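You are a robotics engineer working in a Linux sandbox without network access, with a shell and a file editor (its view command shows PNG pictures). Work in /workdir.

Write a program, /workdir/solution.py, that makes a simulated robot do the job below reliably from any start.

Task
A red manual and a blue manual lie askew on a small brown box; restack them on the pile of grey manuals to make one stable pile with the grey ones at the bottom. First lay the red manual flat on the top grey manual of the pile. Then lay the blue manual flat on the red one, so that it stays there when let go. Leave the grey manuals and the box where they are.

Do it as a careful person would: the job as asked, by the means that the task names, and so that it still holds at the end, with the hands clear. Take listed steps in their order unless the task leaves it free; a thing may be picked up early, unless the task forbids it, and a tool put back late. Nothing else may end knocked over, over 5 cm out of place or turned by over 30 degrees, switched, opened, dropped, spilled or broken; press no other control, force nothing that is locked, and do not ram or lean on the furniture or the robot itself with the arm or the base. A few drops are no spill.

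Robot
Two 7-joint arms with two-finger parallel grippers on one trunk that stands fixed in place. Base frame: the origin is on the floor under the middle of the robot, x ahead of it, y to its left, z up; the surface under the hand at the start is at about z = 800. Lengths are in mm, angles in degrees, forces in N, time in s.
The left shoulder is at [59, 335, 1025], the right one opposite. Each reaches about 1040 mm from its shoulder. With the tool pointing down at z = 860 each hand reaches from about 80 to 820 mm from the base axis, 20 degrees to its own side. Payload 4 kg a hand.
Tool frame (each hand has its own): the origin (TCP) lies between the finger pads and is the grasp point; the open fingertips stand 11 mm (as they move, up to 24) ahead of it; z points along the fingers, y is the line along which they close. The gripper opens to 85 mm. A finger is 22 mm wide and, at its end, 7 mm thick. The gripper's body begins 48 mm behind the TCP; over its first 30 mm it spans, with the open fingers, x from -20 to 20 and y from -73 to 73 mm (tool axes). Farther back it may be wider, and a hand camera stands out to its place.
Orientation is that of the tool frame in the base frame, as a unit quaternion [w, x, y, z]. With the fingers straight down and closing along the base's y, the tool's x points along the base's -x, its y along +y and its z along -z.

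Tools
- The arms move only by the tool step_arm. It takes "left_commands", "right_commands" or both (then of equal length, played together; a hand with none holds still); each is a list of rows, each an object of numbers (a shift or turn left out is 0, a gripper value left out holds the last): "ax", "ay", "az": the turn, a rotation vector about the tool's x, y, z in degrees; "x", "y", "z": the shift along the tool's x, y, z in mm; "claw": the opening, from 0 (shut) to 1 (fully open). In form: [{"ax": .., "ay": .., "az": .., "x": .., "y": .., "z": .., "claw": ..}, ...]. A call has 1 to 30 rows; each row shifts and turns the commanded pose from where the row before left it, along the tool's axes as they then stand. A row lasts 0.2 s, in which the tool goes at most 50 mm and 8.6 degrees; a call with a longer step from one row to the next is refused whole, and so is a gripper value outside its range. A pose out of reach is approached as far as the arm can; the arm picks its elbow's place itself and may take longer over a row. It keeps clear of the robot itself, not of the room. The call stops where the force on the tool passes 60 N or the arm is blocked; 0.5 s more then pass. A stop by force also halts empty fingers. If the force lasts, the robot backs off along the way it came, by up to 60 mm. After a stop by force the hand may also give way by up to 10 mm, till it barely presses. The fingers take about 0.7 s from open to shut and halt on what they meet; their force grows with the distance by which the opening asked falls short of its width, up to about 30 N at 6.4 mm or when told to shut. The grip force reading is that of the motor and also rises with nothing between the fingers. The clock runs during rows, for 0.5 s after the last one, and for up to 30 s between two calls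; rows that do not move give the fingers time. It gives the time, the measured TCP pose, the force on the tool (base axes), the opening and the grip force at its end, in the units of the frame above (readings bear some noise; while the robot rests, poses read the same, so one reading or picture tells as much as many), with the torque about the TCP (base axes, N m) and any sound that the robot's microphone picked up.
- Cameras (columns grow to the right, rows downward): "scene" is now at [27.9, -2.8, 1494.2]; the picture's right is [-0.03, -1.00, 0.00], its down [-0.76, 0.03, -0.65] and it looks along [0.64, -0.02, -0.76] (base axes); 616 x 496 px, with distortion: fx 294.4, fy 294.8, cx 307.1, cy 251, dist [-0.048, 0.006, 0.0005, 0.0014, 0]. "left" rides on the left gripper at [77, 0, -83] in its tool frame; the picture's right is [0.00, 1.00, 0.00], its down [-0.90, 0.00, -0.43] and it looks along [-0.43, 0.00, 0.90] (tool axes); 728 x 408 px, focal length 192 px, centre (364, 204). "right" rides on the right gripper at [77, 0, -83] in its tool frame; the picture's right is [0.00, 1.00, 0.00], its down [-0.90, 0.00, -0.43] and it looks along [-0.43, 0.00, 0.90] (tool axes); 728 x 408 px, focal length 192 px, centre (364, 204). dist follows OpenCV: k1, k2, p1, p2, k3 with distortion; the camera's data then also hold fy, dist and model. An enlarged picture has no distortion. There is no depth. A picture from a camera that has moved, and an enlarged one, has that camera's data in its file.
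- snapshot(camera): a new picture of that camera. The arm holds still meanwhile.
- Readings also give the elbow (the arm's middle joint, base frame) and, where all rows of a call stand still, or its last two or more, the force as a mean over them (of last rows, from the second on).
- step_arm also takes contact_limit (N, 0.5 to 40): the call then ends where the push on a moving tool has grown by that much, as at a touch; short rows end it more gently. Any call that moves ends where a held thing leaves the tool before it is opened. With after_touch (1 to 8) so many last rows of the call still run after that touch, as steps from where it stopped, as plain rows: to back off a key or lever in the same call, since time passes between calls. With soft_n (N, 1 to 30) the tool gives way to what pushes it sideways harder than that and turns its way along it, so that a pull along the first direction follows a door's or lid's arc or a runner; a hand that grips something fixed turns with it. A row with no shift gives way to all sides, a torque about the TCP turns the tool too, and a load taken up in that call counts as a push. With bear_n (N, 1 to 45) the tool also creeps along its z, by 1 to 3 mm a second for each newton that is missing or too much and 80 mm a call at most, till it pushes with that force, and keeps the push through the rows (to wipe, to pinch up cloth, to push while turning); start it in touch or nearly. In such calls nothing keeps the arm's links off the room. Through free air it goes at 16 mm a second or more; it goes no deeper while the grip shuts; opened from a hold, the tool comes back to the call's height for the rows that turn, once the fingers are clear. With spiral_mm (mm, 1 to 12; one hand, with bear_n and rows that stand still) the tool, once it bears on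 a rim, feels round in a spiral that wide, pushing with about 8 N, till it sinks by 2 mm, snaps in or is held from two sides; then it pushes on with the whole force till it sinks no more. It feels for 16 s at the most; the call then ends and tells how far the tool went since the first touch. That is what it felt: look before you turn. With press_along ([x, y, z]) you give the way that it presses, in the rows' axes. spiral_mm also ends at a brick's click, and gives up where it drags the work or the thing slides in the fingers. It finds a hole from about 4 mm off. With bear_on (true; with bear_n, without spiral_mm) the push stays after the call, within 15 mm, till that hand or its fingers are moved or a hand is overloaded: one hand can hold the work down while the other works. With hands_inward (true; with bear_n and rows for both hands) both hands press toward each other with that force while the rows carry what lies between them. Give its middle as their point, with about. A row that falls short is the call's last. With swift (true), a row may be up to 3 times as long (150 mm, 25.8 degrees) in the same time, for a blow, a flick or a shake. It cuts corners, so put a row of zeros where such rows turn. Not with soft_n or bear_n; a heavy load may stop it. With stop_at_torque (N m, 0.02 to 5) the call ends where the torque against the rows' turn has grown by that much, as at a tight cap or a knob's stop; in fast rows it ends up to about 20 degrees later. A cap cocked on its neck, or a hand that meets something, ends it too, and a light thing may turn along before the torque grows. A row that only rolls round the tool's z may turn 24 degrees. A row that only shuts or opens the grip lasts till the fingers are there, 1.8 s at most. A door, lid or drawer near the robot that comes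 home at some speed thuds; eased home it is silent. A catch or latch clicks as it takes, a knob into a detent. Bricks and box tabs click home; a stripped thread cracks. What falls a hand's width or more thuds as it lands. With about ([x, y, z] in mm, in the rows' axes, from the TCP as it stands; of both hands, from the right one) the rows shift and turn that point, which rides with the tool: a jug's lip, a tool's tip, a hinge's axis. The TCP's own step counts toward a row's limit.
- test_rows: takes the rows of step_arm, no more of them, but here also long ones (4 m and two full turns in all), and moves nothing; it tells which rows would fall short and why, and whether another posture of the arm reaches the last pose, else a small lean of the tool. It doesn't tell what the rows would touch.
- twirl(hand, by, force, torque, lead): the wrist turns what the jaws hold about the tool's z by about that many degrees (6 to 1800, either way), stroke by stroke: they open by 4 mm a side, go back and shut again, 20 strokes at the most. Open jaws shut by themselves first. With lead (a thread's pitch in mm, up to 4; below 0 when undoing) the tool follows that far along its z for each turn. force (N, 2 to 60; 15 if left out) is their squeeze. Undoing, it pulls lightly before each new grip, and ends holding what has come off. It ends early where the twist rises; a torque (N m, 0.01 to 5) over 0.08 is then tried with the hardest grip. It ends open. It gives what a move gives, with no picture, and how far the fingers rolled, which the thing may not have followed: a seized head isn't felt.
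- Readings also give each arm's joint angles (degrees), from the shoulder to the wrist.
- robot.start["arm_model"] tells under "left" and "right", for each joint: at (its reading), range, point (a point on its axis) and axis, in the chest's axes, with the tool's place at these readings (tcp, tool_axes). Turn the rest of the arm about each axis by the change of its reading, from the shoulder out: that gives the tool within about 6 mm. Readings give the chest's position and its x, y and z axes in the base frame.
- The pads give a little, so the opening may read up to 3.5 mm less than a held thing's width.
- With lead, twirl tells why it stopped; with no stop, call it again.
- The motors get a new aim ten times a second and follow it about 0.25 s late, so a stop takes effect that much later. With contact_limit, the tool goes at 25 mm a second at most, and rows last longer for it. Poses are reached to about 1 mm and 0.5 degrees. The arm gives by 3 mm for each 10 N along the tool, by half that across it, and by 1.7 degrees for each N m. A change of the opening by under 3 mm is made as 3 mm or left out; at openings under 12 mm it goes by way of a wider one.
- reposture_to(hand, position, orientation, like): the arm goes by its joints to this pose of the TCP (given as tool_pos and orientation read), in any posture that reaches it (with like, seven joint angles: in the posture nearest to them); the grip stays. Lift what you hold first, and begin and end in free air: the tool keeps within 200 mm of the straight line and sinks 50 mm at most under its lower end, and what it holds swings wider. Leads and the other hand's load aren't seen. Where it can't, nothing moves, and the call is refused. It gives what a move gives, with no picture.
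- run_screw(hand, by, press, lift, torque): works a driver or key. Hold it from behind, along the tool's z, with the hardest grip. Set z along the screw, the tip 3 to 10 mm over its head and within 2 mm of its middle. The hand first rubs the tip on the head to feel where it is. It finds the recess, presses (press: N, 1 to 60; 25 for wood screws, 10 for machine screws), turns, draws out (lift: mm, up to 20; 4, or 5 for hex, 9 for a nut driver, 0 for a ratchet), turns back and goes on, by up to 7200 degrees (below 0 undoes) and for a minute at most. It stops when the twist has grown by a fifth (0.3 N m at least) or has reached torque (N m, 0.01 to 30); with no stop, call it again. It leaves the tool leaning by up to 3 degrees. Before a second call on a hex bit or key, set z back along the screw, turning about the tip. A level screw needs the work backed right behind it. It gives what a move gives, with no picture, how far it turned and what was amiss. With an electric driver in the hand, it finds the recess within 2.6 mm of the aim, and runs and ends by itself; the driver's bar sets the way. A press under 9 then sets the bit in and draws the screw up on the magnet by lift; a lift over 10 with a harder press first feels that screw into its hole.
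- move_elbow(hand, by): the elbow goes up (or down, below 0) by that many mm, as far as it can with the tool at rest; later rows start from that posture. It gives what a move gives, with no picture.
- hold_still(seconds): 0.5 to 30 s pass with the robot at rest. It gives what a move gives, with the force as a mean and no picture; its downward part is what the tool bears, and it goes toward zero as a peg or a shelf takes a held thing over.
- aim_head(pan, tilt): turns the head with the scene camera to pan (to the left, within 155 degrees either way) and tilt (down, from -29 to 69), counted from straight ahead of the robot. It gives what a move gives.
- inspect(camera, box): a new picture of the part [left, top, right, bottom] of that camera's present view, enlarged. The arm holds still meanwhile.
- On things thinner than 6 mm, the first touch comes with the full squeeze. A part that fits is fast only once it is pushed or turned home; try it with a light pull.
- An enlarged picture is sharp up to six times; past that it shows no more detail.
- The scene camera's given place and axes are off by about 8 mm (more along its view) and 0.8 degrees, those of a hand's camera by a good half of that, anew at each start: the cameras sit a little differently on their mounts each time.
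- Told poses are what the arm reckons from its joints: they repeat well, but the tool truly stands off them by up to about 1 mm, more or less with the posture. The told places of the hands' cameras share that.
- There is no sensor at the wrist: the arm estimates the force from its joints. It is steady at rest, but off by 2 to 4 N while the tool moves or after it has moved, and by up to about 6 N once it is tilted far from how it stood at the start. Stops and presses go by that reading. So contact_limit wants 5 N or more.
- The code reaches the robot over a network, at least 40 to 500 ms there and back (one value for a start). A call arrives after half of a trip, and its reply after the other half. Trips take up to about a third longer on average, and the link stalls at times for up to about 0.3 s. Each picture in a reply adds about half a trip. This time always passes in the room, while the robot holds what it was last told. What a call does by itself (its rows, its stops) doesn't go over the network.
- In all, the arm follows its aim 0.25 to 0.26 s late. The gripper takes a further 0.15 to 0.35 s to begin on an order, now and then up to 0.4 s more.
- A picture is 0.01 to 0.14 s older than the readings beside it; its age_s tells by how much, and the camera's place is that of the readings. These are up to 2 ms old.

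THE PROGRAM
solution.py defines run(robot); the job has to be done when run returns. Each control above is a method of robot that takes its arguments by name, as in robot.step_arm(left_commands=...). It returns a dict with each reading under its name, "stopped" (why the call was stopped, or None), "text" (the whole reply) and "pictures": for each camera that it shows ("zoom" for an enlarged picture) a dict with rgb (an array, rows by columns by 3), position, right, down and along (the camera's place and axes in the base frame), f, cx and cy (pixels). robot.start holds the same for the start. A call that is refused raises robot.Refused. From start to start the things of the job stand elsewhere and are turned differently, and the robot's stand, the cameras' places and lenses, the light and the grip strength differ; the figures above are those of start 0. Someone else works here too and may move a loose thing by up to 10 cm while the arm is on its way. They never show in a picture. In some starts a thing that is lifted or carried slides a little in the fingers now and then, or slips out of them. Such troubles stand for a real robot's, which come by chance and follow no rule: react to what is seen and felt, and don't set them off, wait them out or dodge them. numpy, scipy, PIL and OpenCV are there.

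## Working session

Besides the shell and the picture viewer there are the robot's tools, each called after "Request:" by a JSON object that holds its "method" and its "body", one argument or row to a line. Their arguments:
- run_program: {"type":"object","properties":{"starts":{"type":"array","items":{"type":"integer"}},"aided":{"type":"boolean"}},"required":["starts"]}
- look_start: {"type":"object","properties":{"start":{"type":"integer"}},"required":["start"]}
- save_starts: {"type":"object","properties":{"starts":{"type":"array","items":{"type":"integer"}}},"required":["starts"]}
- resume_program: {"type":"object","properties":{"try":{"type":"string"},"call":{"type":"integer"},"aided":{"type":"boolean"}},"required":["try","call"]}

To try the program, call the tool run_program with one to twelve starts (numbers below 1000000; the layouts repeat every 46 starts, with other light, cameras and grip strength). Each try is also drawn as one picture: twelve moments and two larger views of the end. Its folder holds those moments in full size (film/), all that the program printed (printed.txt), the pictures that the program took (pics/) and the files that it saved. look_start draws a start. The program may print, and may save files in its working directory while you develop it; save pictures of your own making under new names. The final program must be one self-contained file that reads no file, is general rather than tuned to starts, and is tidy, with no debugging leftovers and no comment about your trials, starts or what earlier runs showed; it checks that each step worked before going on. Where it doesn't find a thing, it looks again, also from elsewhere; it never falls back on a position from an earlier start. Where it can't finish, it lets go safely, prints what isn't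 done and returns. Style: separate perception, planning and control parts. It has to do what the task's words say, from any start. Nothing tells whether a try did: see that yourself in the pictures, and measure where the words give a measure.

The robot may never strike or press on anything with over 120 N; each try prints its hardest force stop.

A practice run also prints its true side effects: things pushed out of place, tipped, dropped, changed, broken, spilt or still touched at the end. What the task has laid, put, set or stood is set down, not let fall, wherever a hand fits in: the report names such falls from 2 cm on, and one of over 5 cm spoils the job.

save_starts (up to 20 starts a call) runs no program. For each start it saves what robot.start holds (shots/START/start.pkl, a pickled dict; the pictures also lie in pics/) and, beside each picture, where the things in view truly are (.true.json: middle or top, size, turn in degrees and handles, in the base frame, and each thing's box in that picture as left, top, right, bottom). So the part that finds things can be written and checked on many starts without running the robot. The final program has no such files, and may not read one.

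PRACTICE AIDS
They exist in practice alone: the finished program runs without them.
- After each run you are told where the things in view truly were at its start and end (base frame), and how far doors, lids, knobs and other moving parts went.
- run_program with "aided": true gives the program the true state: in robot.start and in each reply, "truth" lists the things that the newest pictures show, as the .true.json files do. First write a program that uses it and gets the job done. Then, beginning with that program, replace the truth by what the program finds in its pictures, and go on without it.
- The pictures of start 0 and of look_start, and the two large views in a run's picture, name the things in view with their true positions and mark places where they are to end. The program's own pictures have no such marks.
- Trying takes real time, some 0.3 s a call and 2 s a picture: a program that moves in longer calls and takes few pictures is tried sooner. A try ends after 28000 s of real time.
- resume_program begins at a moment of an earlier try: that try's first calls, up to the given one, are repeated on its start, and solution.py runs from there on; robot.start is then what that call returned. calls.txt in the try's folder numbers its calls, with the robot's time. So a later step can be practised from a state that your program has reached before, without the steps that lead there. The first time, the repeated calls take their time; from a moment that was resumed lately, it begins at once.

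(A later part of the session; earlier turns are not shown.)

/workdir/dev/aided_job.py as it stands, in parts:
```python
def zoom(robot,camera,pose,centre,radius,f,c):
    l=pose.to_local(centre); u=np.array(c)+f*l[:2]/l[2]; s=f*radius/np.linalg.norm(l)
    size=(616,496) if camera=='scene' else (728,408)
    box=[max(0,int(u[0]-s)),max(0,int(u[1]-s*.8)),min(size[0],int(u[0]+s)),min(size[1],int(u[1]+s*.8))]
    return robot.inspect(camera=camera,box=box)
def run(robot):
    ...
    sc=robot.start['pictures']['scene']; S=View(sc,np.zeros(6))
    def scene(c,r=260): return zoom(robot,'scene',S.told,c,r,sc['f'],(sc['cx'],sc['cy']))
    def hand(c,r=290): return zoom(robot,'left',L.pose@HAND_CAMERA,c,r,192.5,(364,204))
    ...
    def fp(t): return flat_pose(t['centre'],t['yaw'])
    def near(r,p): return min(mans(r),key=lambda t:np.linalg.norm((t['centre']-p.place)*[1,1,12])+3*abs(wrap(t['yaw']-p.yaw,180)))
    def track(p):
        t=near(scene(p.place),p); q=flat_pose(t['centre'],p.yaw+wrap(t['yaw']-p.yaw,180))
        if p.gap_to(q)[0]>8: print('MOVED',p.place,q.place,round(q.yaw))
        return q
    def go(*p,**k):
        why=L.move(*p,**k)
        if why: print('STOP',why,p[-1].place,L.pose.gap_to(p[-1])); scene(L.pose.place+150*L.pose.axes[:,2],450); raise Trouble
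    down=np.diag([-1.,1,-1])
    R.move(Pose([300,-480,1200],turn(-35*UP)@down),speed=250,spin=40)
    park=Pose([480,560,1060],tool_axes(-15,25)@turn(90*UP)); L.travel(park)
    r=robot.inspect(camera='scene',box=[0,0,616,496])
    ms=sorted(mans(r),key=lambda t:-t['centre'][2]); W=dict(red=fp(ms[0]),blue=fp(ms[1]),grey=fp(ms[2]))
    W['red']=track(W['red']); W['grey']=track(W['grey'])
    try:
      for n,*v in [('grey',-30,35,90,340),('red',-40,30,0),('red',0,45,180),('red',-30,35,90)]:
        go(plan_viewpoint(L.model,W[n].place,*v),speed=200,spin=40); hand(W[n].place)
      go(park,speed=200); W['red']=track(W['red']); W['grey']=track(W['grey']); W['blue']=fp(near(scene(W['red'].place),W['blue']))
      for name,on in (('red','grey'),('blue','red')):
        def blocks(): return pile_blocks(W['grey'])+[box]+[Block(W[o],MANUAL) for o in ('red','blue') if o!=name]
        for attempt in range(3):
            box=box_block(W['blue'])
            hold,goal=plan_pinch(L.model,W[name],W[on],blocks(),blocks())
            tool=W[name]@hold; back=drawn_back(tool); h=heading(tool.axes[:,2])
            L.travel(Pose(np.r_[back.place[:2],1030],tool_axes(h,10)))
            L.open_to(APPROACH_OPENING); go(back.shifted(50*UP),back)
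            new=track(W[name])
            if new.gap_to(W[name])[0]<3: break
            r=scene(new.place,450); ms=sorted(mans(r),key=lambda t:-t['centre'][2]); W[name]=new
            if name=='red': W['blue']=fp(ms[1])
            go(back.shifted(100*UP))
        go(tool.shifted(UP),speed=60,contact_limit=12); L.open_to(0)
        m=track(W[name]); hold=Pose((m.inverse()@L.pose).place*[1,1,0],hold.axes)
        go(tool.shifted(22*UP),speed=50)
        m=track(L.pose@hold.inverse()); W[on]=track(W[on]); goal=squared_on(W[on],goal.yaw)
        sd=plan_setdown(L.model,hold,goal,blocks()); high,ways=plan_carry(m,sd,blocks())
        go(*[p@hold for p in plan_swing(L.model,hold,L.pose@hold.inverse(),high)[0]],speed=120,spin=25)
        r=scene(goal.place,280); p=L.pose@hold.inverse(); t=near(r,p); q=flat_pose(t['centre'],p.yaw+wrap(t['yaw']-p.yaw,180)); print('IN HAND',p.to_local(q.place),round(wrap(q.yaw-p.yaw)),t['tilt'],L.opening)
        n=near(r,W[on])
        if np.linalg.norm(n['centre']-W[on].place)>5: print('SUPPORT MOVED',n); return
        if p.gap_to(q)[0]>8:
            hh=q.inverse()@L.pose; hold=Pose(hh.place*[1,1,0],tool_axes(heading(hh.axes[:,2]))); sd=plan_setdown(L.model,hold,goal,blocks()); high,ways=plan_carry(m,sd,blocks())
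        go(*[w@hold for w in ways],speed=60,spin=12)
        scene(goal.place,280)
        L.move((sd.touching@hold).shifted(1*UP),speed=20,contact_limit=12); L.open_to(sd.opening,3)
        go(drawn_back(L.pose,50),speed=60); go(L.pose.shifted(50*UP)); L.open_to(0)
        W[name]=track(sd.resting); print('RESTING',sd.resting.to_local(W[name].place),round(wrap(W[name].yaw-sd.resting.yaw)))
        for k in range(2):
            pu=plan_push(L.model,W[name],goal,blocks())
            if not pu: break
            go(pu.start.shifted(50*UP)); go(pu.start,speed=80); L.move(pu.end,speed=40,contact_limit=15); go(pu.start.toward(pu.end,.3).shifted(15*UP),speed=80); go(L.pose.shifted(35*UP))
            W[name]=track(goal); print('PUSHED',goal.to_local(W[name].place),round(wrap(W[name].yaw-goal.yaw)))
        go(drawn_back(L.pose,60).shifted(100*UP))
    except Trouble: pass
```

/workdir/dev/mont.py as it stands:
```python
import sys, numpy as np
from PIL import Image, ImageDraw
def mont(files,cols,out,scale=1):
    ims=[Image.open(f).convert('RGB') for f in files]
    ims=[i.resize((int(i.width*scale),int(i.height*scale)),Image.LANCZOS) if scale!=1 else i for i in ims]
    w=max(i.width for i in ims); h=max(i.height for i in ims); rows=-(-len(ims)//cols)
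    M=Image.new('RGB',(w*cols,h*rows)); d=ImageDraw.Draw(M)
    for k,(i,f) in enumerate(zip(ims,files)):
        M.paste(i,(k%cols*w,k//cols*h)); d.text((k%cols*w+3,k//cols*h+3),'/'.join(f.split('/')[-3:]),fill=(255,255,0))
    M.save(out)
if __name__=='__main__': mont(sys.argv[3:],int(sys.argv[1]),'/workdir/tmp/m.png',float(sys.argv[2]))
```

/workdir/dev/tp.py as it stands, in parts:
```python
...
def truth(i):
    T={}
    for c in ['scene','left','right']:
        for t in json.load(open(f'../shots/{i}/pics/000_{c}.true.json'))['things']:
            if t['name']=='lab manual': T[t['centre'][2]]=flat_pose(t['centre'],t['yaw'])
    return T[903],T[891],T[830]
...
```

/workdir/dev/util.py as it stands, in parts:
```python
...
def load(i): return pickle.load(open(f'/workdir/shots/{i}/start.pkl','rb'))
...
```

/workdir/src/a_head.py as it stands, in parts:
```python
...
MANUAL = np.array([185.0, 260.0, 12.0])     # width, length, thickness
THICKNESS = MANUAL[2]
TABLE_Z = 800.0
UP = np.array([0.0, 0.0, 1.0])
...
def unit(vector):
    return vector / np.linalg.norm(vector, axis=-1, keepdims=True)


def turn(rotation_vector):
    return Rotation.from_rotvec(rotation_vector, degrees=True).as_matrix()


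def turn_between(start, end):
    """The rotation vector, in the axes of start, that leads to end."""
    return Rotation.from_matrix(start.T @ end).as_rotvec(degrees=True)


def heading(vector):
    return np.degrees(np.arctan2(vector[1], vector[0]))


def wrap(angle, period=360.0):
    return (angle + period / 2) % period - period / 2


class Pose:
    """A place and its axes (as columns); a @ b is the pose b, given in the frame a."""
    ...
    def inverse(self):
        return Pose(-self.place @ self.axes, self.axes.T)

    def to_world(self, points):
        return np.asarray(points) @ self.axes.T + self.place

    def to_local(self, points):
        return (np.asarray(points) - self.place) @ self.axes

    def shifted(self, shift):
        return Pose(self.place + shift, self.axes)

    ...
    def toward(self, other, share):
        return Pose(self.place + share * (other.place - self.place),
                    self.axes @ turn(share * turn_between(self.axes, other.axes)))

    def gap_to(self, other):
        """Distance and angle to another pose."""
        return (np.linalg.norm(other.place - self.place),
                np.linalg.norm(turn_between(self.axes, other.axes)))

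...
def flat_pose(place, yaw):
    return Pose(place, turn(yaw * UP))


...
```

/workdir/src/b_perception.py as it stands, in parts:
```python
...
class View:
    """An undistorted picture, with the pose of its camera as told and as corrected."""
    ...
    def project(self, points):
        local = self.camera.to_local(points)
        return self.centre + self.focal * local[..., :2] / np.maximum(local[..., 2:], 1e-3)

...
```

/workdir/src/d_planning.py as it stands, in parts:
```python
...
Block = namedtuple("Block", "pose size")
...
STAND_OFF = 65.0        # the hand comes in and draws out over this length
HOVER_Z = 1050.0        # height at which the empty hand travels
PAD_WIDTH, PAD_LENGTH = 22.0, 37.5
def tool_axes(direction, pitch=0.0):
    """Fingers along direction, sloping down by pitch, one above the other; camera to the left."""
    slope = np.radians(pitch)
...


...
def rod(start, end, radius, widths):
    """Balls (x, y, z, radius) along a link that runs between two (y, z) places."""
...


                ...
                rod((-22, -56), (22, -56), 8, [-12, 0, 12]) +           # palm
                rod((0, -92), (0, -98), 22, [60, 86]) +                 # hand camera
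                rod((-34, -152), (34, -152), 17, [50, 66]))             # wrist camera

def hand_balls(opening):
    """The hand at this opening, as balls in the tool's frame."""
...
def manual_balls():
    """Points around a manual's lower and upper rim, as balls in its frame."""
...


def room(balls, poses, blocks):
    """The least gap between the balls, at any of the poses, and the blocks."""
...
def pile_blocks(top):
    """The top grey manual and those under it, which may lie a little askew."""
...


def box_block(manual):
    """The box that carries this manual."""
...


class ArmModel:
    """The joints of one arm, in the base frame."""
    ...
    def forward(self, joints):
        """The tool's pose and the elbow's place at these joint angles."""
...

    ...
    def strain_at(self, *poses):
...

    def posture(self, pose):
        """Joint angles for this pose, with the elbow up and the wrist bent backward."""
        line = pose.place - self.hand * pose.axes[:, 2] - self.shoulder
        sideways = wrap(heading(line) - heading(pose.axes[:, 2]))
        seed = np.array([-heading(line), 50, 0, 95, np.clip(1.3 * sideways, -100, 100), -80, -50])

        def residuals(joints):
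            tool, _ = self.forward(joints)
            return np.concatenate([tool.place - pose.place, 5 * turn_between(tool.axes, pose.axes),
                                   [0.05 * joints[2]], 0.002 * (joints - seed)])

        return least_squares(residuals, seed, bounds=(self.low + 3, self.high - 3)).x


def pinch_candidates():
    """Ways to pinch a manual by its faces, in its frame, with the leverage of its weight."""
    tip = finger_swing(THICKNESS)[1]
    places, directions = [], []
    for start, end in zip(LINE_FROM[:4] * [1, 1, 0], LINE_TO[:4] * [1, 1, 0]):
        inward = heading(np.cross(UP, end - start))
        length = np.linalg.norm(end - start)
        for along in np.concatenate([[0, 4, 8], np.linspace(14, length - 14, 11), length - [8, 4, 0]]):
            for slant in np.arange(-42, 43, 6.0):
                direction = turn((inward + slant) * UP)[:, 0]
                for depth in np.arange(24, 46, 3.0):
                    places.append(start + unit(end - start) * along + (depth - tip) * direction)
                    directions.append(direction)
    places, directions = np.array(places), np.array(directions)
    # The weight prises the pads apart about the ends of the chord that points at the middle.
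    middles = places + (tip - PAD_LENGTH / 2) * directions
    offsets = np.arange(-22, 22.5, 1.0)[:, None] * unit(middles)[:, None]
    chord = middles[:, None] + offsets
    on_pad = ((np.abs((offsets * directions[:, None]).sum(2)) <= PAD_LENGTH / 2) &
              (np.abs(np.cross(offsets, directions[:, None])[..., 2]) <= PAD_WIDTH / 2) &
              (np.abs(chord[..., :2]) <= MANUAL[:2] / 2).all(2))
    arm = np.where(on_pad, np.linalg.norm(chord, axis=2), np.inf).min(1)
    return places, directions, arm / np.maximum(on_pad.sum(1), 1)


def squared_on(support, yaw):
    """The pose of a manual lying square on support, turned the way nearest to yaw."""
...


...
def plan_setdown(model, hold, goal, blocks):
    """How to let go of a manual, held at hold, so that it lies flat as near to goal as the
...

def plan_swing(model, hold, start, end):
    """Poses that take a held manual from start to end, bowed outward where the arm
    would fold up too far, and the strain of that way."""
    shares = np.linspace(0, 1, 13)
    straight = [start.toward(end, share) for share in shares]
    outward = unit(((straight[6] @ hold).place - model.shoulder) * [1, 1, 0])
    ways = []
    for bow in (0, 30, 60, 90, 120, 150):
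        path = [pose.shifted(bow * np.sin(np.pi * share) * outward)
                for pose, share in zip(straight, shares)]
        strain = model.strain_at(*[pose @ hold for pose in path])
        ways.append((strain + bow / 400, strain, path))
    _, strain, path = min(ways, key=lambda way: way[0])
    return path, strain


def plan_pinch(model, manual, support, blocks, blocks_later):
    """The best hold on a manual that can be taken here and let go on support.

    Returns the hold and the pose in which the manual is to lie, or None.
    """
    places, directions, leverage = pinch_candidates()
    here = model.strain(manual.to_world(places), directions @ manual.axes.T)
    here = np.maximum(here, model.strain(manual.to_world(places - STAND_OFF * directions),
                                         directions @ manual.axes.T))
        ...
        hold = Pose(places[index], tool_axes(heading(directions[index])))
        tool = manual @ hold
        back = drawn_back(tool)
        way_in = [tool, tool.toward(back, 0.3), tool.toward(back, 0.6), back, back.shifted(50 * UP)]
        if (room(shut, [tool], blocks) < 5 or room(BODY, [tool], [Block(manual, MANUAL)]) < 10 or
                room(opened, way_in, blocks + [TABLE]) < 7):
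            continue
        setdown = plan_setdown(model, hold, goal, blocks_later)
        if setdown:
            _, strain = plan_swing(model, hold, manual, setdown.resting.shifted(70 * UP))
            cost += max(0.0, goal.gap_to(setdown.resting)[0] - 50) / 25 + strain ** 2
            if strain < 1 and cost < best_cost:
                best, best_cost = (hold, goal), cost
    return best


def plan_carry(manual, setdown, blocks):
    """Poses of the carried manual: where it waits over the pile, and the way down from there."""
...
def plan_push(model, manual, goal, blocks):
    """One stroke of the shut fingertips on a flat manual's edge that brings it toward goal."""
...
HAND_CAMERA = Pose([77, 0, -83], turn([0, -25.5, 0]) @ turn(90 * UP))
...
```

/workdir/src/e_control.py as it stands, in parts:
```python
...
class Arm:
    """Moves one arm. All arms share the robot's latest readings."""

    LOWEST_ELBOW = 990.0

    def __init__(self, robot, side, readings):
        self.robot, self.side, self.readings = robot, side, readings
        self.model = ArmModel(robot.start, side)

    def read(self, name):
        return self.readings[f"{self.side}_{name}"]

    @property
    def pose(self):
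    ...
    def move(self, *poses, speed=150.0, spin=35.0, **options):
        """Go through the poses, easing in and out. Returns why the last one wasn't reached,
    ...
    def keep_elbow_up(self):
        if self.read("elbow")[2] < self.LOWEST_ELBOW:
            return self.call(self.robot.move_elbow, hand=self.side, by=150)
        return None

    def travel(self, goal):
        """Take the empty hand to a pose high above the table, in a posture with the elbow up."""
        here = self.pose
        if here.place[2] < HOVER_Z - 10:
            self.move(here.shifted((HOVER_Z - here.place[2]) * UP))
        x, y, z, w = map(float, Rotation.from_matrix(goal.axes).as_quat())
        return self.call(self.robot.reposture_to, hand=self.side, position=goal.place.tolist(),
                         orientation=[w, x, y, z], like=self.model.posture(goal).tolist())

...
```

View /workdir/runs/006_start6/film.png

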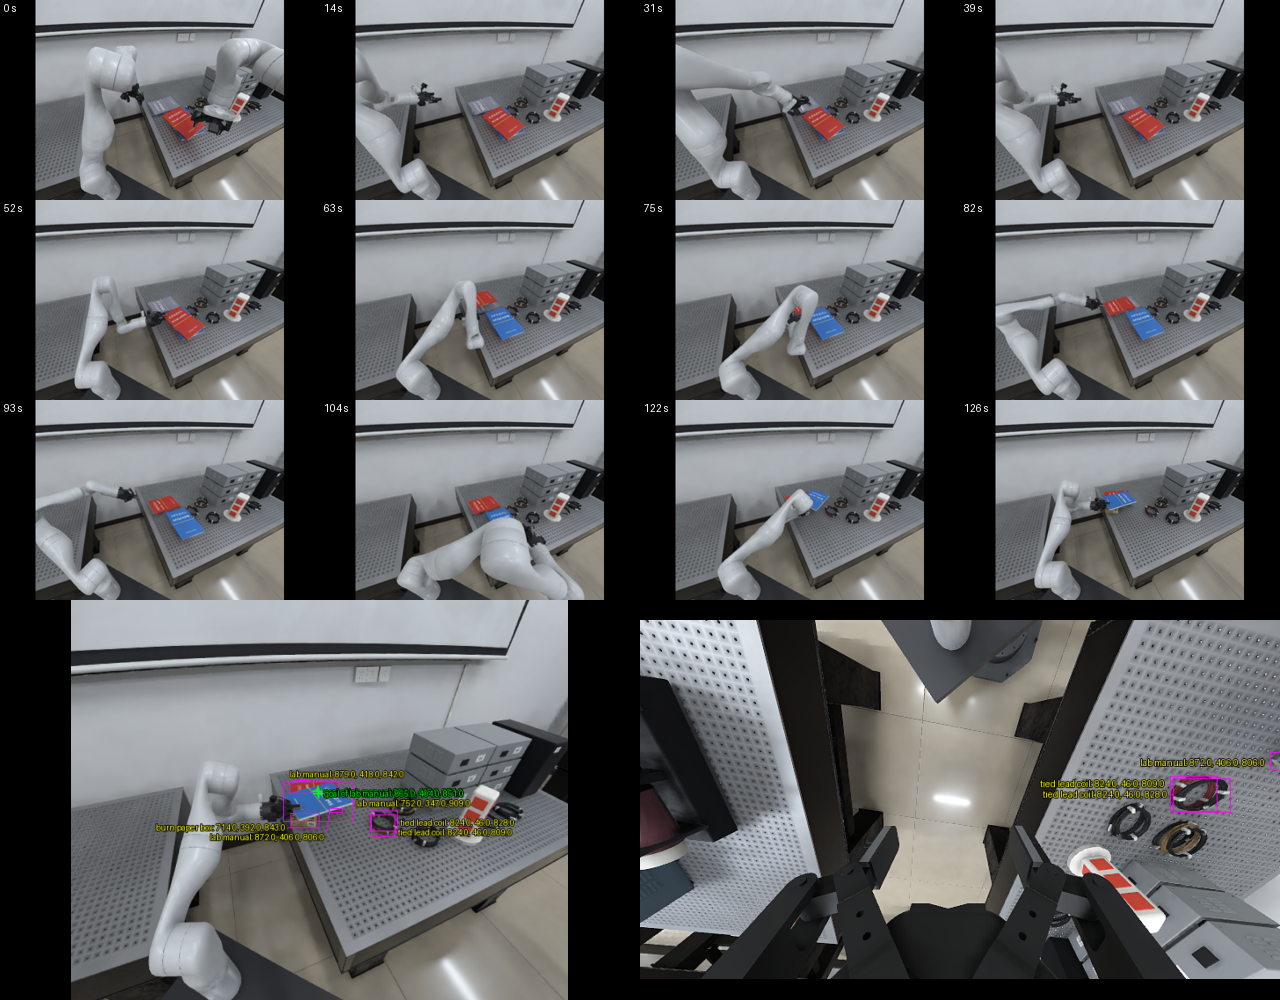

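```bash
cd /workdir/runs; tail -n 16 006_start6/brief.txt; echo; sed -n '3,40p' 006_start4/brief.txt | grep -v inspec; echo; sed -n '47,62p' 006_start2/brief.txt
```

```text
#44 inspec scene [786,310,842]49/0 [789,308,830]49/0 [601,78,891]-45/0
#45 step_a l t93.4 p[597,487,1003] F[1,-2,1] w0.0/17.9 q[-84,71,-89,96,28,39,-38] e1165  
#46 step_a l t95.1 p[596,487,1050] F[2,0,1] w0.0/18.0 q[-85,67,-92,93,25,43,-40] e1194  
#47 repost l t104.3 p[477,-47,1030] F[1,2,2] w0.0/17.7 q[74,48,0,87,-105,-91,-46] e1306  
#48 step_a l t105.8 p[477,-46,1030] F[1,2,2] w44.5/0.1 q[74,48,0,87,-105,-91,-46] e1306  
#49 step_a l t108.4 p[479,-47,891] F[-1,0,2] w44.5/0.1 q[76,70,3,83,-102,-93,-63] e1170  
#50 inspec scene [786,310,842]49/0 [789,308,830]49/0 [601,78,891]-45/0
#51 step_a l t112.4 p[536,-17,892] F[-2,-1,2] w44.5/0.1 q[71,69,6,86,-98,-88,-65] e1176  
#52 step_a l t114.3 p[536,-17,892] F[-2,-1,2] w12.0/21.4 q[71,69,6,86,-98,-88,-64] e1176  
#53 inspec scene [786,310,842]49/0 [789,308,830]49/0 [601,78,891]-45/0
#54 step_a l t116.3 p[535,-17,913] F[-2,0,-4] w12.0/22.0 q[71,66,6,87,-98,-88,-63] e1194  
#55 inspec scene [786,310,842]49/0 [789,308,830]49/0 [601,77,912]-45/1
#56 inspec scene [786,310,842]49/0 [789,308,830]49/0 [601,77,912]-45/1
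#57 step_a l t121.6 p[706,226,912] F[-1,-4,-1] w12.0/22.0 q[20,70,41,117,23,-106,-124] e1168  
#58 step_a l t125.3 p[651,403,910] F[-2,-3,0] w12.0/21.9 q[-27,69,20,83,84,-107,-120] e1173  
#59 inspec scene [879,418,842]31/0 [881,415,830]31/0 [752,347,909]-129/1 [876,411,818]27/0 [872,406,806]24/0

#6 step_a l t23.8 p[621,352,973] F[0,0,-4] w85.1/0.1 q[-34,30,-11,111,100,-43,-51] e1391  
#8 step_a l t28.6 p[550,214,1007] F[0,0,-2] w85.1/0.0 q[-23,28,-6,110,110,-63,-138] e1397  
#10 step_a l t33.9 p[544,184,1035] F[0,0,-4] w85.1/0.1 q[-20,19,-17,104,132,-51,-62] e1423  
#11 step_a l t37.8 p[541,169,1051] F[2,0,-2] w85.1/0.1 q[-25,13,-29,111,132,-36,-7] e1436  
#13 step_a l t42.7 p[533,196,1017] F[-1,-1,-3] w85.1/0.0 q[-30,20,-20,119,107,-46,-55] e1422  
#15 step_a l t47.2 p[478,560,1061] F[-2,-1,-2] w85.1/0.1 q[-64,17,-1,121,100,-64,-47] e1427  
#19 repost l t53.3 p[572,245,1030] F[1,0,-4] w85.1/0.1 q[-28,35,-2,120,86,-76,-115] e1369  
#20 step_a l t55.0 p[572,245,1030] F[1,-1,-4] w44.5/0.1 q[-28,35,-2,120,86,-76,-115] e1369  
#21 step_a l t57.5 p[572,244,903] F[-2,0,-4] w44.5/0.1 q[-30,63,-4,118,82,-86,-88] e1217  
#23 step_a l t61.9 p[610,193,904] F[-1,-1,-6] w44.5/0.0 q[-23,63,-8,115,74,-82,-90] e1216  
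#24 step_a l t63.7 p[610,193,904] F[-1,-1,-6] w12.0/38.3 q[-23,63,-8,115,74,-82,-90] e1216  
#26 step_a l t66.2 p[610,192,925] F[0,0,-8] w12.0/37.6 q[-24,60,-9,116,73,-81,-91] e1237  
#29 step_a l t73.3 p[605,279,920] F[-2,-1,-6] w12.0/37.9 q[16,64,-25,127,-52,-113,-85] e1208  
#31 step_a l t76.6 p[604,264,882] F[-2,0,-4] w12.0/38.1 q[29,65,-10,125,-58,-100,-88] e1201  
#33 step_a l t79.1 p[604,264,871] F[-4,-1,-4] w12.0/37.6 q[29,68,-9,124,-58,-101,-89] e1186  
#34 step_a l t81.4 p[603,264,871] F[-1,-1,-2] w76.0/0.0 q[29,67,-9,125,-58,-101,-89] e1189  
#35 step_a l t84.0 p[558,243,872] F[-1,0,0] w76.0/0.0 q[39,68,-6,128,-67,-99,-96] e1186  
#36 step_a l t85.6 p[558,243,921] F[-2,0,-1] w76.0/0.0 q[39,59,-7,132,-68,-97,-91] e1243  
#37 step_a l t87.7 p[558,243,921] F[-2,0,-1] w0.0/30.2 q[39,59,-7,132,-68,-97,-91] e1242  
#39 step_a l t90.7 p[578,282,916] F[-1,0,-2] w0.0/31.1 q[-4,64,-36,145,-25,-113,-63] e1215  

#47 repost l t105.3 p[503,-66,1030] F[1,2,-2] w0.0/26.0 q[72,48,-1,88,-99,-86,-46] e1309  
#48 step_a l t106.9 p[503,-65,1031] F[1,1,-3] w44.1/0.0 q[72,47,-1,88,-99,-86,-46] e1310  
#49 step_a l t109.4 p[503,-64,891] F[1,2,-2] w44.1/0.1 q[75,69,3,86,-96,-89,-65] e1174  
#50 inspec scene [830,281,842]49/0 [832,280,830]49/0 [636,43,891]-45/0
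#51 step_a l t113.2 p[563,-42,892] F[1,1,-3] w44.1/0.1 q[70,69,6,86,-91,-84,-65] e1175  
#52 step_a l t115.2 p[563,-42,892] F[0,1,-4] w11.9/32.7 q[70,69,6,86,-91,-84,-65] e1175  
#53 inspec scene [830,281,842]49/0 [832,280,830]49/0 [636,43,891]-45/0
#54 step_a l t117.0 p[563,-42,913] F[0,2,-7] w11.9/33.0 q[70,66,6,87,-91,-84,-63] e1193  
#55 inspec scene [830,281,842]49/0 [832,280,830]49/0 [636,43,912]-45/1
#56 inspec scene [830,281,842]49/0 [832,280,830]49/0 [636,43,912]-45/1
#57 step_a l t122.1 p[705,250,912] F[2,1,-7] w11.9/33.8 q[10,69,40,108,40,-110,-122] e1170  
#58 step_a l t125.1 p[703,381,911] F[2,2,-5] w11.9/32.8 q[-25,74,17,65,82,-106,-132] e1136  
#59 inspec scene [830,281,842]49/0 [832,280,830]49/0 [792,315,911]-131/0
#60 step_a l t127.2 p[705,377,880] F[1,3,-4] w11.9/32.3 q[-26,75,15,66,86,-101,-131] e1134  
#61 inspec scene [830,281,842]49/0 [832,280,830]49/0 [795,312,872]-130/4
#62 step_a l t129.1 p[705,376,872] F[2,1,-2] w11.9/32.8 q[-26,76,15,65,86,-101,-131] e1126  
```

```bash
cd /workdir/dev; ls ../runs/006_start6/pics/*zoom.png | wc -l; F=($(ls ../runs/006_start6/pics/*zoom.png)); G=($(ls ../runs/006_start7/pics/*zoom.png)); python3 mont.py 4 0.62 ${F[3]} ${F[4]} ${F[5]} ${F[6]} ${F[10]} ${F[12]} ${F[14]} ${F[15]} ${F[16]} ${F[17]} ${F[18]} ${F[20]} ${G[14]} ${G[16]} ${G[22]} ${G[25]}
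```

```text
23
```

View /workdir/tmp/m.png

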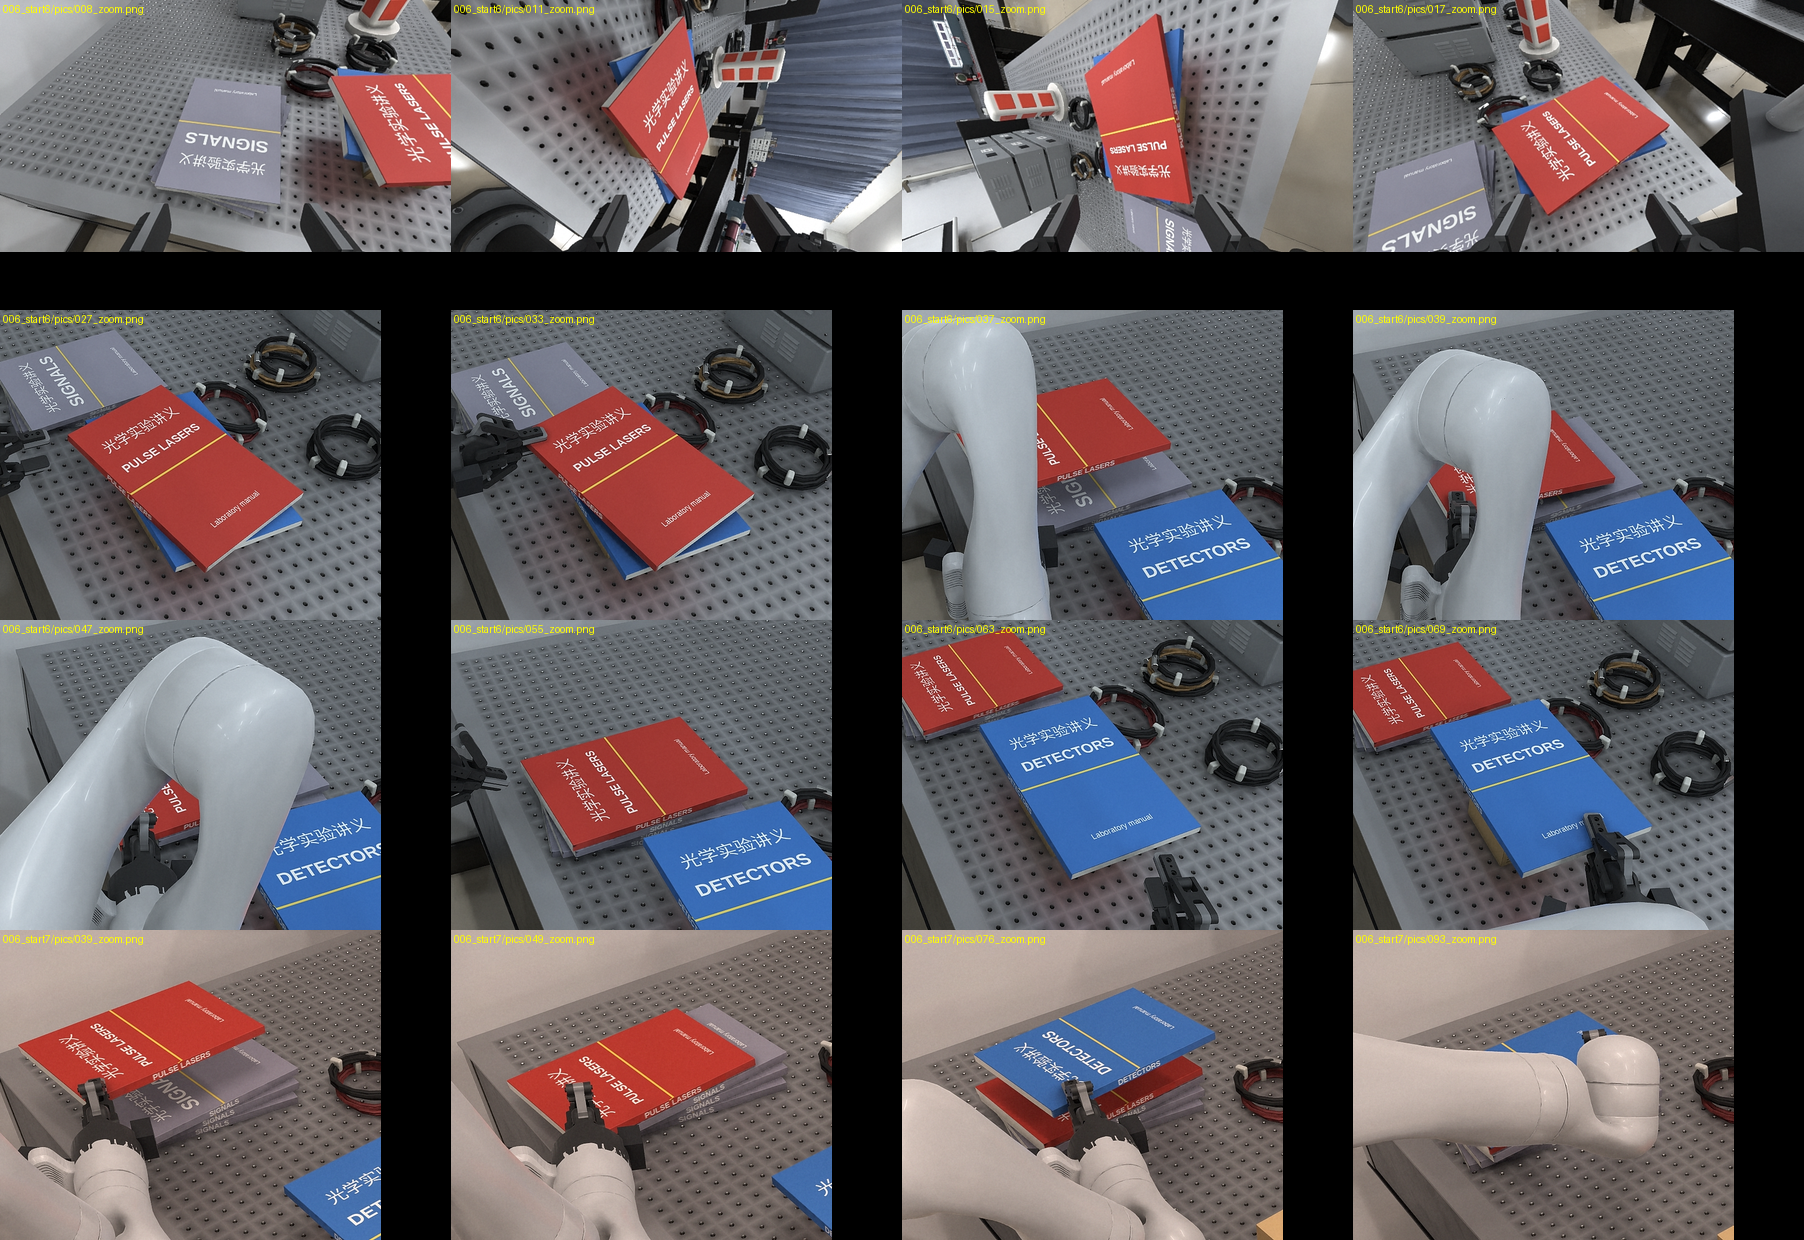

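```bash
cd /workdir/dev; cat > bench.py <<'EOF'
import sys,json,glob,time,pickle,numpy as np,cv2,os
from PIL import Image
exec(''.join(open(f).read() for f in sorted(glob.glob('/workdir/src/[a-e]_*.py'))))
np.set_printoptions(suppress=True,precision=1,linewidth=200)
def load_run(d):
    """list of inspect records with picture, truth and last left pose"""
    recs=[json.loads(l) for l in open(d+'/log.jsonl')]; files=sorted(glob.glob(d+'/pics/*_zoom.png')); out=[]; last=None
    for r in recs:
        if 'left_tool_pos' in r: last=r
        if r['call']=='inspect':
            f=files[len(out)]; p={k:(np.array(v) if isinstance(v,list) else v) for k,v in r['pic']['zoom'].items()}
            out.append(dict(n=r['n'],cam=r['kw']['camera'],file=f,pic=p,truth=r.get('truth'),arm=last))
    return out
def view_of(r,err=np.zeros(6)):
    p=dict(r['pic']); p['rgb']=np.array(Image.open(r['file']).convert('RGB')); return View(p,err)
def tool_of(r):
    w,x,y,z=r['arm']['left_orientation']; return Pose(r['arm']['left_tool_pos'],Rotation.from_quat([x,y,z,w]).as_matrix())
def show(ims,cols,out='/workdir/tmp/m.png',scale=1):
    h=max(i.shape[0] for i in ims); w=max(i.shape[1] for i in ims); rows=-(-len(ims)//cols); M=np.zeros((h*rows,w*cols,3),'u1')
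    for k,i in enumerate(ims): M[k//cols*h:k//cols*h+i.shape[0],k%cols*w:k%cols*w+i.shape[1]]=i
    if scale!=1: M=cv2.resize(M,None,fx=scale,fy=scale,interpolation=cv2.INTER_AREA if scale<1 else cv2.INTER_CUBIC)
    Image.fromarray(M).save(out)
EOF
python3 - <<'EOF'
exec(open('bench.py').read())
ims=[]
for d,fn in (('006_start7','039'),('006_start6','069'),('006_start2','039')):
    r=[r for r in load_run('../runs/'+d) if os.path.basename(r['file']).startswith(fn)][0]
    v=view_of(r); T=tool_of(r); im=cv2.resize(v.rgb.astype('u1'),None,fx=2,fy=2,interpolation=cv2.INTER_CUBIC)
    for x in (-80,-60,-40,0,40,60,80,100):
        for z in (-60,-100,-140,-180):
            p=v.project(T.to_world([x,0,z]))*2; cv2.circle(im,tuple(int(a) for a in p),2,(0,255,0) if x<0 else (255,255,0),-1)
    c=(v.project(T.to_world([0,0,-90]))*2).astype(int); im=np.pad(im,((300,300),(300,300),(0,0))); ims.append(im[c[1]+60:c[1]+540,c[0]+20:c[0]+580])
show(ims,3)
EOF
```

```text
(no output)
```

View /workdir/tmp/m.png

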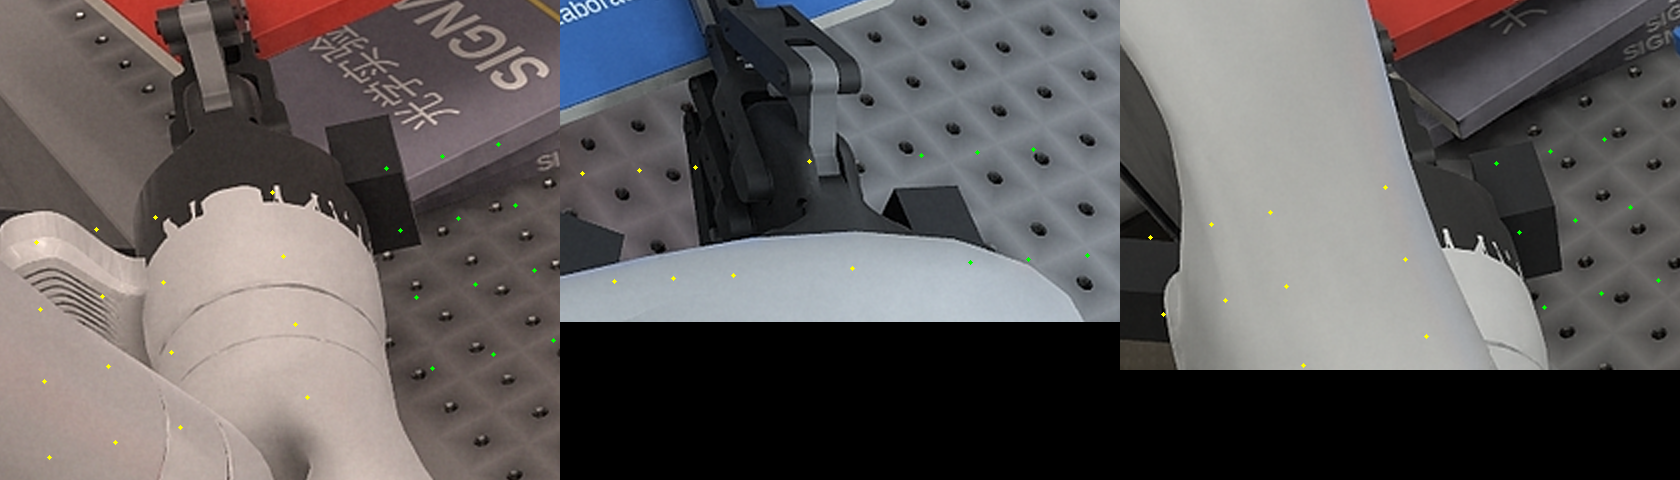

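```bash
cd /workdir; python3 - <<'EOF'
p='src/d_planning.py'; s=open(p).read()
s=s.replace('''                rod((0, -92), (0, -98), 22, [60, 86]) +                 # hand camera
''','''                rod((-10, -88), (10, -88), 19, [-43]) +                 # plug
                rod((0, -92), (0, -98), 22, [60, 86]) +                 # hand camera
''')
a=s.index('def plan_swing'); b=s.index('def plan_pinch')
s=s[:a]+'''def plan_swing(model, hold, start, end, blocks):
    """Poses that take a held manual from start, at its height or higher, to above end. The way
    bows outward where the arm would fold up too far. Returns them and their cost, or None."""
    shares = np.linspace(0, 1, 25)
    straight = [start.toward(flat_pose([*end.place[:2], start.place[2]], end.yaw), share)
                for share in shares]
    outward = unit(((straight[12] @ hold).place - model.shoulder) * [1, 1, 0])
    ways = []
    for bow in (0, 30, 60, 90, 120, 150):
        path = [pose.shifted(bow * np.sin(np.pi * share) * outward)
                for pose, share in zip(straight, shares)]
        strain = model.strain_at(*[pose @ hold for pose in path])
        if strain < 1:
            ways += [(strain + bow / 400 + rise / 30, rise, path) for rise in range(0, 141, 20)]
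    hand, rim = hand_balls(THICKNESS), manual_balls()
    for cost, rise, path in sorted(ways, key=lambda way: way[0]):
        path = [pose.shifted(rise * UP) for pose in path]
        if room(rim, path, blocks) > 12 and room(hand, [pose @ hold for pose in path[2:]], blocks) > 8:
            return path, cost
    return None


'''+s[b:]
s=s.replace('''        if setdown:
            _, strain = plan_swing(model, hold, manual, setdown.resting.shifted(70 * UP))
            cost += max(0.0, goal.gap_to(setdown.resting)[0] - 50) / 25 + strain ** 2
            if strain < 1 and cost < best_cost:
''','''        swing = setdown and plan_swing(model, hold, manual.shifted(LIFT * UP), setdown.resting, blocks)
        if swing:
            cost += max(0.0, goal.gap_to(setdown.resting)[0] - 50) / 25 + swing[1]
            if cost < best_cost:
''')
s=s.replace('''HOVER_Z = 1050.0 ''','''LIFT = 22.0             # a manual is first lifted by this much
HOVER_Z = 1050.0 ''')
s+='''

def plan_lookout(box, pile):
    """A pose for the right hand whose camera overlooks the box and the pile from the side
    that the working arm leaves free."""
    ahead = unit((pile - box) * [1, 1, 0])
    eye = box * [1, 1, 0] - 130 * ahead + 130 * np.cross(ahead, UP) + (TABLE_Z + 520) * UP
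    axes = tool_axes(heading((box + pile) / 2 - eye), 48) @ turn(90 * UP)
    return Pose(eye - axes @ HAND_CAMERA.place, axes)
'''
open(p,'w').write(s)
p='dev/aided_job.py'; s=open(p).read()
s=s.replace('''    def scene(c,r=260): return zoom(robot,'scene',S.told,c,r,sc['f'],(sc['cx'],sc['cy']))''','''    ready=[]
    def scene(c,r=260):
        if ready: zoom(robot,'right',R.pose@HAND_CAMERA,c,r*1.25,192.5,(364,204))
        return zoom(robot,'scene',S.told,c,r,sc['f'],(sc['cx'],sc['cy']))''')
s=s.replace('''    W['red']=track(W['red']); W['grey']=track(W['grey'])
    try:''','''    R.travel(plan_lookout(W['red'].place,W['grey'].place)); ready.append(1)
    W['red']=track(W['red']); W['grey']=track(W['grey'])
    try:''')
s=s.replace("plan_swing(L.model,hold,L.pose@hold.inverse(),high)[0]]","plan_swing(L.model,hold,L.pose@hold.inverse(),high,blocks())[0]]")
s=s.replace("go(pu.start.shifted(50*UP)); go(pu.start,speed=80)","k or L.travel(Pose([*pu.start.place[:2],1010],pu.start.axes)); go(pu.start.shifted(50*UP)); go(pu.start,speed=80)")
s=s.replace("; W['blue']=fp(near(scene(W['red'].place),W['blue']))","; W['blue']=track(W['blue'])")
s=s.replace("m=track(L.pose@hold.inverse()); W[on]","m=track(L.pose@hold.inverse()); W[on]")
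open(p,'w').write(s)
EOF
cd dev; cat > tp2.py <<'EOF'
from tp import *
for i in map(int,sys.argv[1:]):
    s=pickle.load(open(f'../shots/{i}/start.pkl','rb')); M=ArmModel(s,'left'); MR=ArmModel(s,'right'); red,blue,grey=truth(i)
    b=[Block(blue,MANUAL),box_block(blue)]+pile_blocks(grey)
    r2=squared_on(grey,0); b2=[box_block(blue),Block(r2,MANUAL)]+pile_blocks(grey)
    t=plan_lookout(red.place,grey.place); q=MR.posture(t); print('  lookout',t.place.round(),round(heading(t.axes[:,2])),MR.strain_at(t).round(1),q.round(),np.round(MR.forward(q)[0].gap_to(t),1),MR.forward(q)[1].round())
    for name,m,sup,B in (('red',red,grey,b),('blue',blue,r2,b2)):
        t=time.time(); p=plan_pinch(M,m,sup,B,B); t=time.time()-t
        if not p: print(i,name,'NONE',t); continue
        hold,goal=p; sd=plan_setdown(M,hold,goal,B); tool=m@hold; t2=sd.touching@hold
        high,ways=plan_carry(m.shifted(22*UP),sd,B); path,st=plan_swing(M,hold,m.shifted(22*UP),high,B); pu=plan_push(M,sd.resting,goal,B)
        print(i,name,'hold',hold.place[:2],round(heading(hold.axes[:,2])),'pick %d'%(heading(tool.axes[:,2])),'place %d'%(heading(t2.axes[:,2])),'over',goal.to_local(sd.resting.place)[:2],'bow %.0f %.1f z%.0f'%(path[12].gap_to(path[0].toward(path[-1],.5))[0],st,path[0].place[2]),pu and 'push %d'%heading(pu.end.axes[:,2]),'t %.1f'%t)
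EOF
python3 tp2.py 4 5 9 2 6 11 24
```

```text
  lookout [ 644. -135. 1207.] 78 0.6 [ -22.   44.  -66.   44. -172.  -84. -127.] [0. 0.] [ 325. -445. 1331.]
4 red hold [-87.5 113.8] -24 pick -53 place 25 over [-0. 50.] bow 90 0.9 z925 push -40 t 0.8
4 blue hold [ -80.9 -112.9] 78 pick 32 place -53 over [  0. -50.] bow 90 0.8 z913 push -41 t 21.5
  lookout [ 379. -465. 1207.] 33 0.0 [ 104.  -72.   15.   96. -122. -114.  162.] [0. 0.] [ 162. -716. 1158.]
5 red hold [-87.5 113.8] -24 pick -99 place -19 over [-0. 50.] bow 0 0.0 z925 push -41 t 0.3
5 blue hold [-90.   69.1] -12 pick -101 place -8 over [-35.   0.] bow 0 0.0 z913 push -11 t 0.3
  lookout [ 635. -135. 1207.] 64 0.1 [ -29.   37.  -68.   59. -172.  -69. -139.] [0. 0.] [ 271. -459. 1366.]
9 red hold [-87.5 113.8] -24 pick -53 place 25 over [-0. 50.] bow 0 0.0 z925 push -10 t 0.3
9 blue hold [-76.5  85.7] -24 pick -69 place 24 over [-50.  -0.] bow 0 0.0 z913 push 34 t 0.2
  lookout [ 640. -135. 1207.] 73 0.4 [ -25.   42.  -67.   50. -172.  -79. -131.] [0. 0.] [ 306. -454. 1343.]
2 red hold [-87.5 113.8] -24 pick -53 place 25 over [-0. 50.] bow 90 0.6 z925 push -40 t 0.5
2 blue hold [-76.5  85.7] -24 pick -69 place 24 over [-50.   0.] bow 90 0.2 z913 push 19 t 2.5
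  lookout [ 606. -100. 1207.] 74 0.1 [ -26.   39.  -71.   58. -172.  -74. -135.] [0. 0.] [ 287. -453. 1358.]
6 red hold [-87.5 113.8] -24 pick -53 place 25 over [-0. 50.] bow 90 1.2 z925 push -40 t 0.7
6 blue hold [-81.6  89.2] -18 pick -63 place 30 over [-45.  -0.] bow 120 0.5 z913 push -10 t 4.1
  lookout [ 607. -100. 1207.] 75 0.2 [ -26.   39.  -71.   57. -172.  -75. -134.] [0. 0.] [ 290. -452. 1355.]
11 red hold [-87.3 114.3] -18 pick -48 place 31 over [-0. 50.] bow 90 1.1 z925 push -40 t 0.9
11 blue hold [-81.6  89.2] -18 pick -63 place 30 over [-45.  -0.] bow 90 0.7 z913 push 4 t 8.4
  lookout [ 641. -135. 1207.] 74 0.5 [ -24.   42.  -67.   49. -172.  -80. -130.] [0. 0.] [ 310. -452. 1340.]
24 red hold [-87.5 113.8] -24 pick -53 place 25 over [-0. 50.] bow 90 0.7 z925 push -40 t 0.5
24 blue hold [-76.5  85.7] -24 pick -69 place 24 over [-50.   0.] bow 90 0.2 z913 push 4 t 2.5
```

```bash
cd /workdir; python3 - <<'EOF'
p='src/d_planning.py'; s=open(p).read()
a=s.index('    def posture(self'); b=s.index('def pinch_candidates')
s=s[:a]+'''    def posture(self, pose):
        """Joint angles for this pose with the elbow up; the wrist bends backward if it can."""
        line = pose.place - self.hand * pose.axes[:, 2] - self.shoulder
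        sideways = np.clip(1.3 * wrap(heading(line) - heading(pose.axes[:, 2])), -100, 100)

        def residuals(joints):
            tool, _ = self.forward(joints)
            return np.concatenate([tool.place - pose.place, 5 * turn_between(tool.axes, pose.axes),
                                   [0.05 * joints[2]]])

        options = []
        for wrist, easy_twist in (([sideways, -80], 135), ([-sideways / 2, 60], 60)):
            for roll in (-80, 80):
                seed = [-heading(line), 40, 0, 95, *wrist, roll]
                fit = least_squares(residuals, seed, bounds=(self.low + 3, self.high - 3), max_nfev=40)
                if fit.x[5] * wrist[1] > 0 and fit.x[1] > -40:
                    options.append((30 * fit.cost ** 0.5 + max(0, abs(fit.x[4]) - easy_twist) +
                                    max(0, abs(fit.x[6]) - 160) + (wrist[1] > 0), fit.x.tolist()))
        return min(options)[1] if options else seed


'''+s[b:]
s=s.replace("bow / 400 + rise / 30","bow / 500 + rise / 60")
open(p,'w').write(s)
p='src/e_control.py'; s=open(p).read()
s=s.replace("like=self.model.posture(goal).tolist())","like=self.model.posture(goal))")
s=s.replace('''    LOWEST_ELBOW = 990.0

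''','')
s=s.replace('''        if self.read("elbow")[2] < self.LOWEST_ELBOW:
''','''        if abs(self.read("joint angles")[2]) > 22 and self.read("joint angles")[1] > 35:
''')
open(p,'w').write(s)
p='dev/aided_job.py'; s=open(p).read()
s=s.replace("        go(*[p@hold for p in plan_swing(L.model,hold,L.pose@hold.inverse(),high,blocks())[0]],speed=120,spin=25)",
"        sw=[p@hold for p in plan_swing(L.model,hold,L.pose@hold.inverse(),high,blocks())[0]]; go(*sw[:13],speed=120,spin=25); go(*sw[13:],speed=120,spin=25)")
s=s.replace("R.move(Pose([300,-480,1200],turn(-35*UP)@down),speed=250,spin=40)","R.move(Pose([300,-480,1200],turn(-35*UP)@down),speed=250,spin=40)")
open(p,'w').write(s)
EOF
cd dev; sed -i 's/q=MR.posture(t)/q=np.array(MR.posture(t))/' tp2.py;  python3 tp2.py 4 5 9 6; cd ..; cat src/a_head.py src/b_perception.py src/d_planning.py src/e_control.py dev/aided_job.py dev/logwrap.py > solution.py
```

```text
  lookout [ 644. -135. 1207.] 78 0.6 [ -1.  34.  -0.  45. -41.  91.  74.] [0. 0.] [ 293. -339. 1375.]
4 red hold [-87.5 113.8] -24 pick -53 place 25 over [-0. 50.] bow 90 0.9 z925 push -40 t 0.7
4 blue hold [   8.3 -111.3] 66 pick 20 place -65 over [  0. -50.] bow 120 1.3 z973 push -41 t 14.1
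  lookout [ 379. -465. 1207.] 33 0.0 [61. 40.  0. 95. 50. 60. 80.] [559.3 155.8] [ 197.  -97. 1347.]
5 red hold [-87.5 113.8] -24 pick -99 place -19 over [-0. 50.] bow 0 0.0 z925 push -41 t 0.3
5 blue hold [-90.   69.1] -12 pick -101 place -8 over [-35.   0.] bow 0 0.0 z913 push -11 t 0.3
  lookout [ 635. -135. 1207.] 64 0.1 [  1.  24.  -0.  61. -38.  77.  66.] [0. 0.] [ 232. -333. 1409.]
9 red hold [-87.5 113.8] -24 pick -53 place 25 over [-0. 50.] bow 0 0.0 z925 push -10 t 0.3
9 blue hold [-76.5  85.7] -24 pick -69 place 24 over [-50.  -0.] bow 0 0.0 z913 push 34 t 0.2
  lookout [ 606. -100. 1207.] 74 0.1 [  3.  25.  -0.  60. -40.  81.  72.] [0. 0.] [ 238. -325. 1407.]
6 red hold [-87.5 113.8] -24 pick -53 place 25 over [-0. 50.] bow 90 1.2 z925 push -40 t 0.7
6 blue hold [-81.6  89.2] -18 pick -63 place 30 over [-45.  -0.] bow 120 0.4 z913 push -10 t 3.3
```

```bash
cd /workdir/dev; python3 - <<'EOF'
from tp import *
i=5
s=pickle.load(open(f'../shots/{i}/start.pkl','rb')); M=ArmModel(s,'right'); red,blue,grey=truth(i); pose=plan_lookout(red.place,grey.place)
print(s['right_joint angles'])
def residuals(joints):
    tool,_=M.forward(joints); return np.concatenate([tool.place - pose.place, 5 * turn_between(tool.axes, pose.axes),[0.05 * joints[2]]])
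for w in ([-100,-80],[50,60],[-50,60]):
  for roll in (-80,80):
    f=least_squares(residuals,[61,40,0,95,*w,roll],bounds=(M.low+3,M.high-3),max_nfev=60); print(f.x.round(),round(f.cost,1),f.nfev,M.forward(f.x)[1].round())
EOF
```

```text
[104.4, -31.8, 71.7, 88.9, 30.6, 100.4, 150.3]
[ 104.  -72.   15.   96. -122. -114.  162.] 0.3 26 [ 162. -716. 1158.]
[ 104.  -72.   15.   96. -122. -114.  162.] 0.3 30 [ 162. -716. 1158.]
[101. -71.  18.  96.  57. 111. -16.] 0.4 60 [ 143. -719. 1163.]
[ 65. -51.  49.  96.  24.  77.  22.] 3.0 60 [ -71. -625. 1295.]
[104. -72.  15.  96.  58. 114. -18.] 0.3 47 [ 162. -716. 1158.]
[-60.  -4.   0.  95. -42.  91.  93.] 0.0 36 [  41. -309. 1445.]
```

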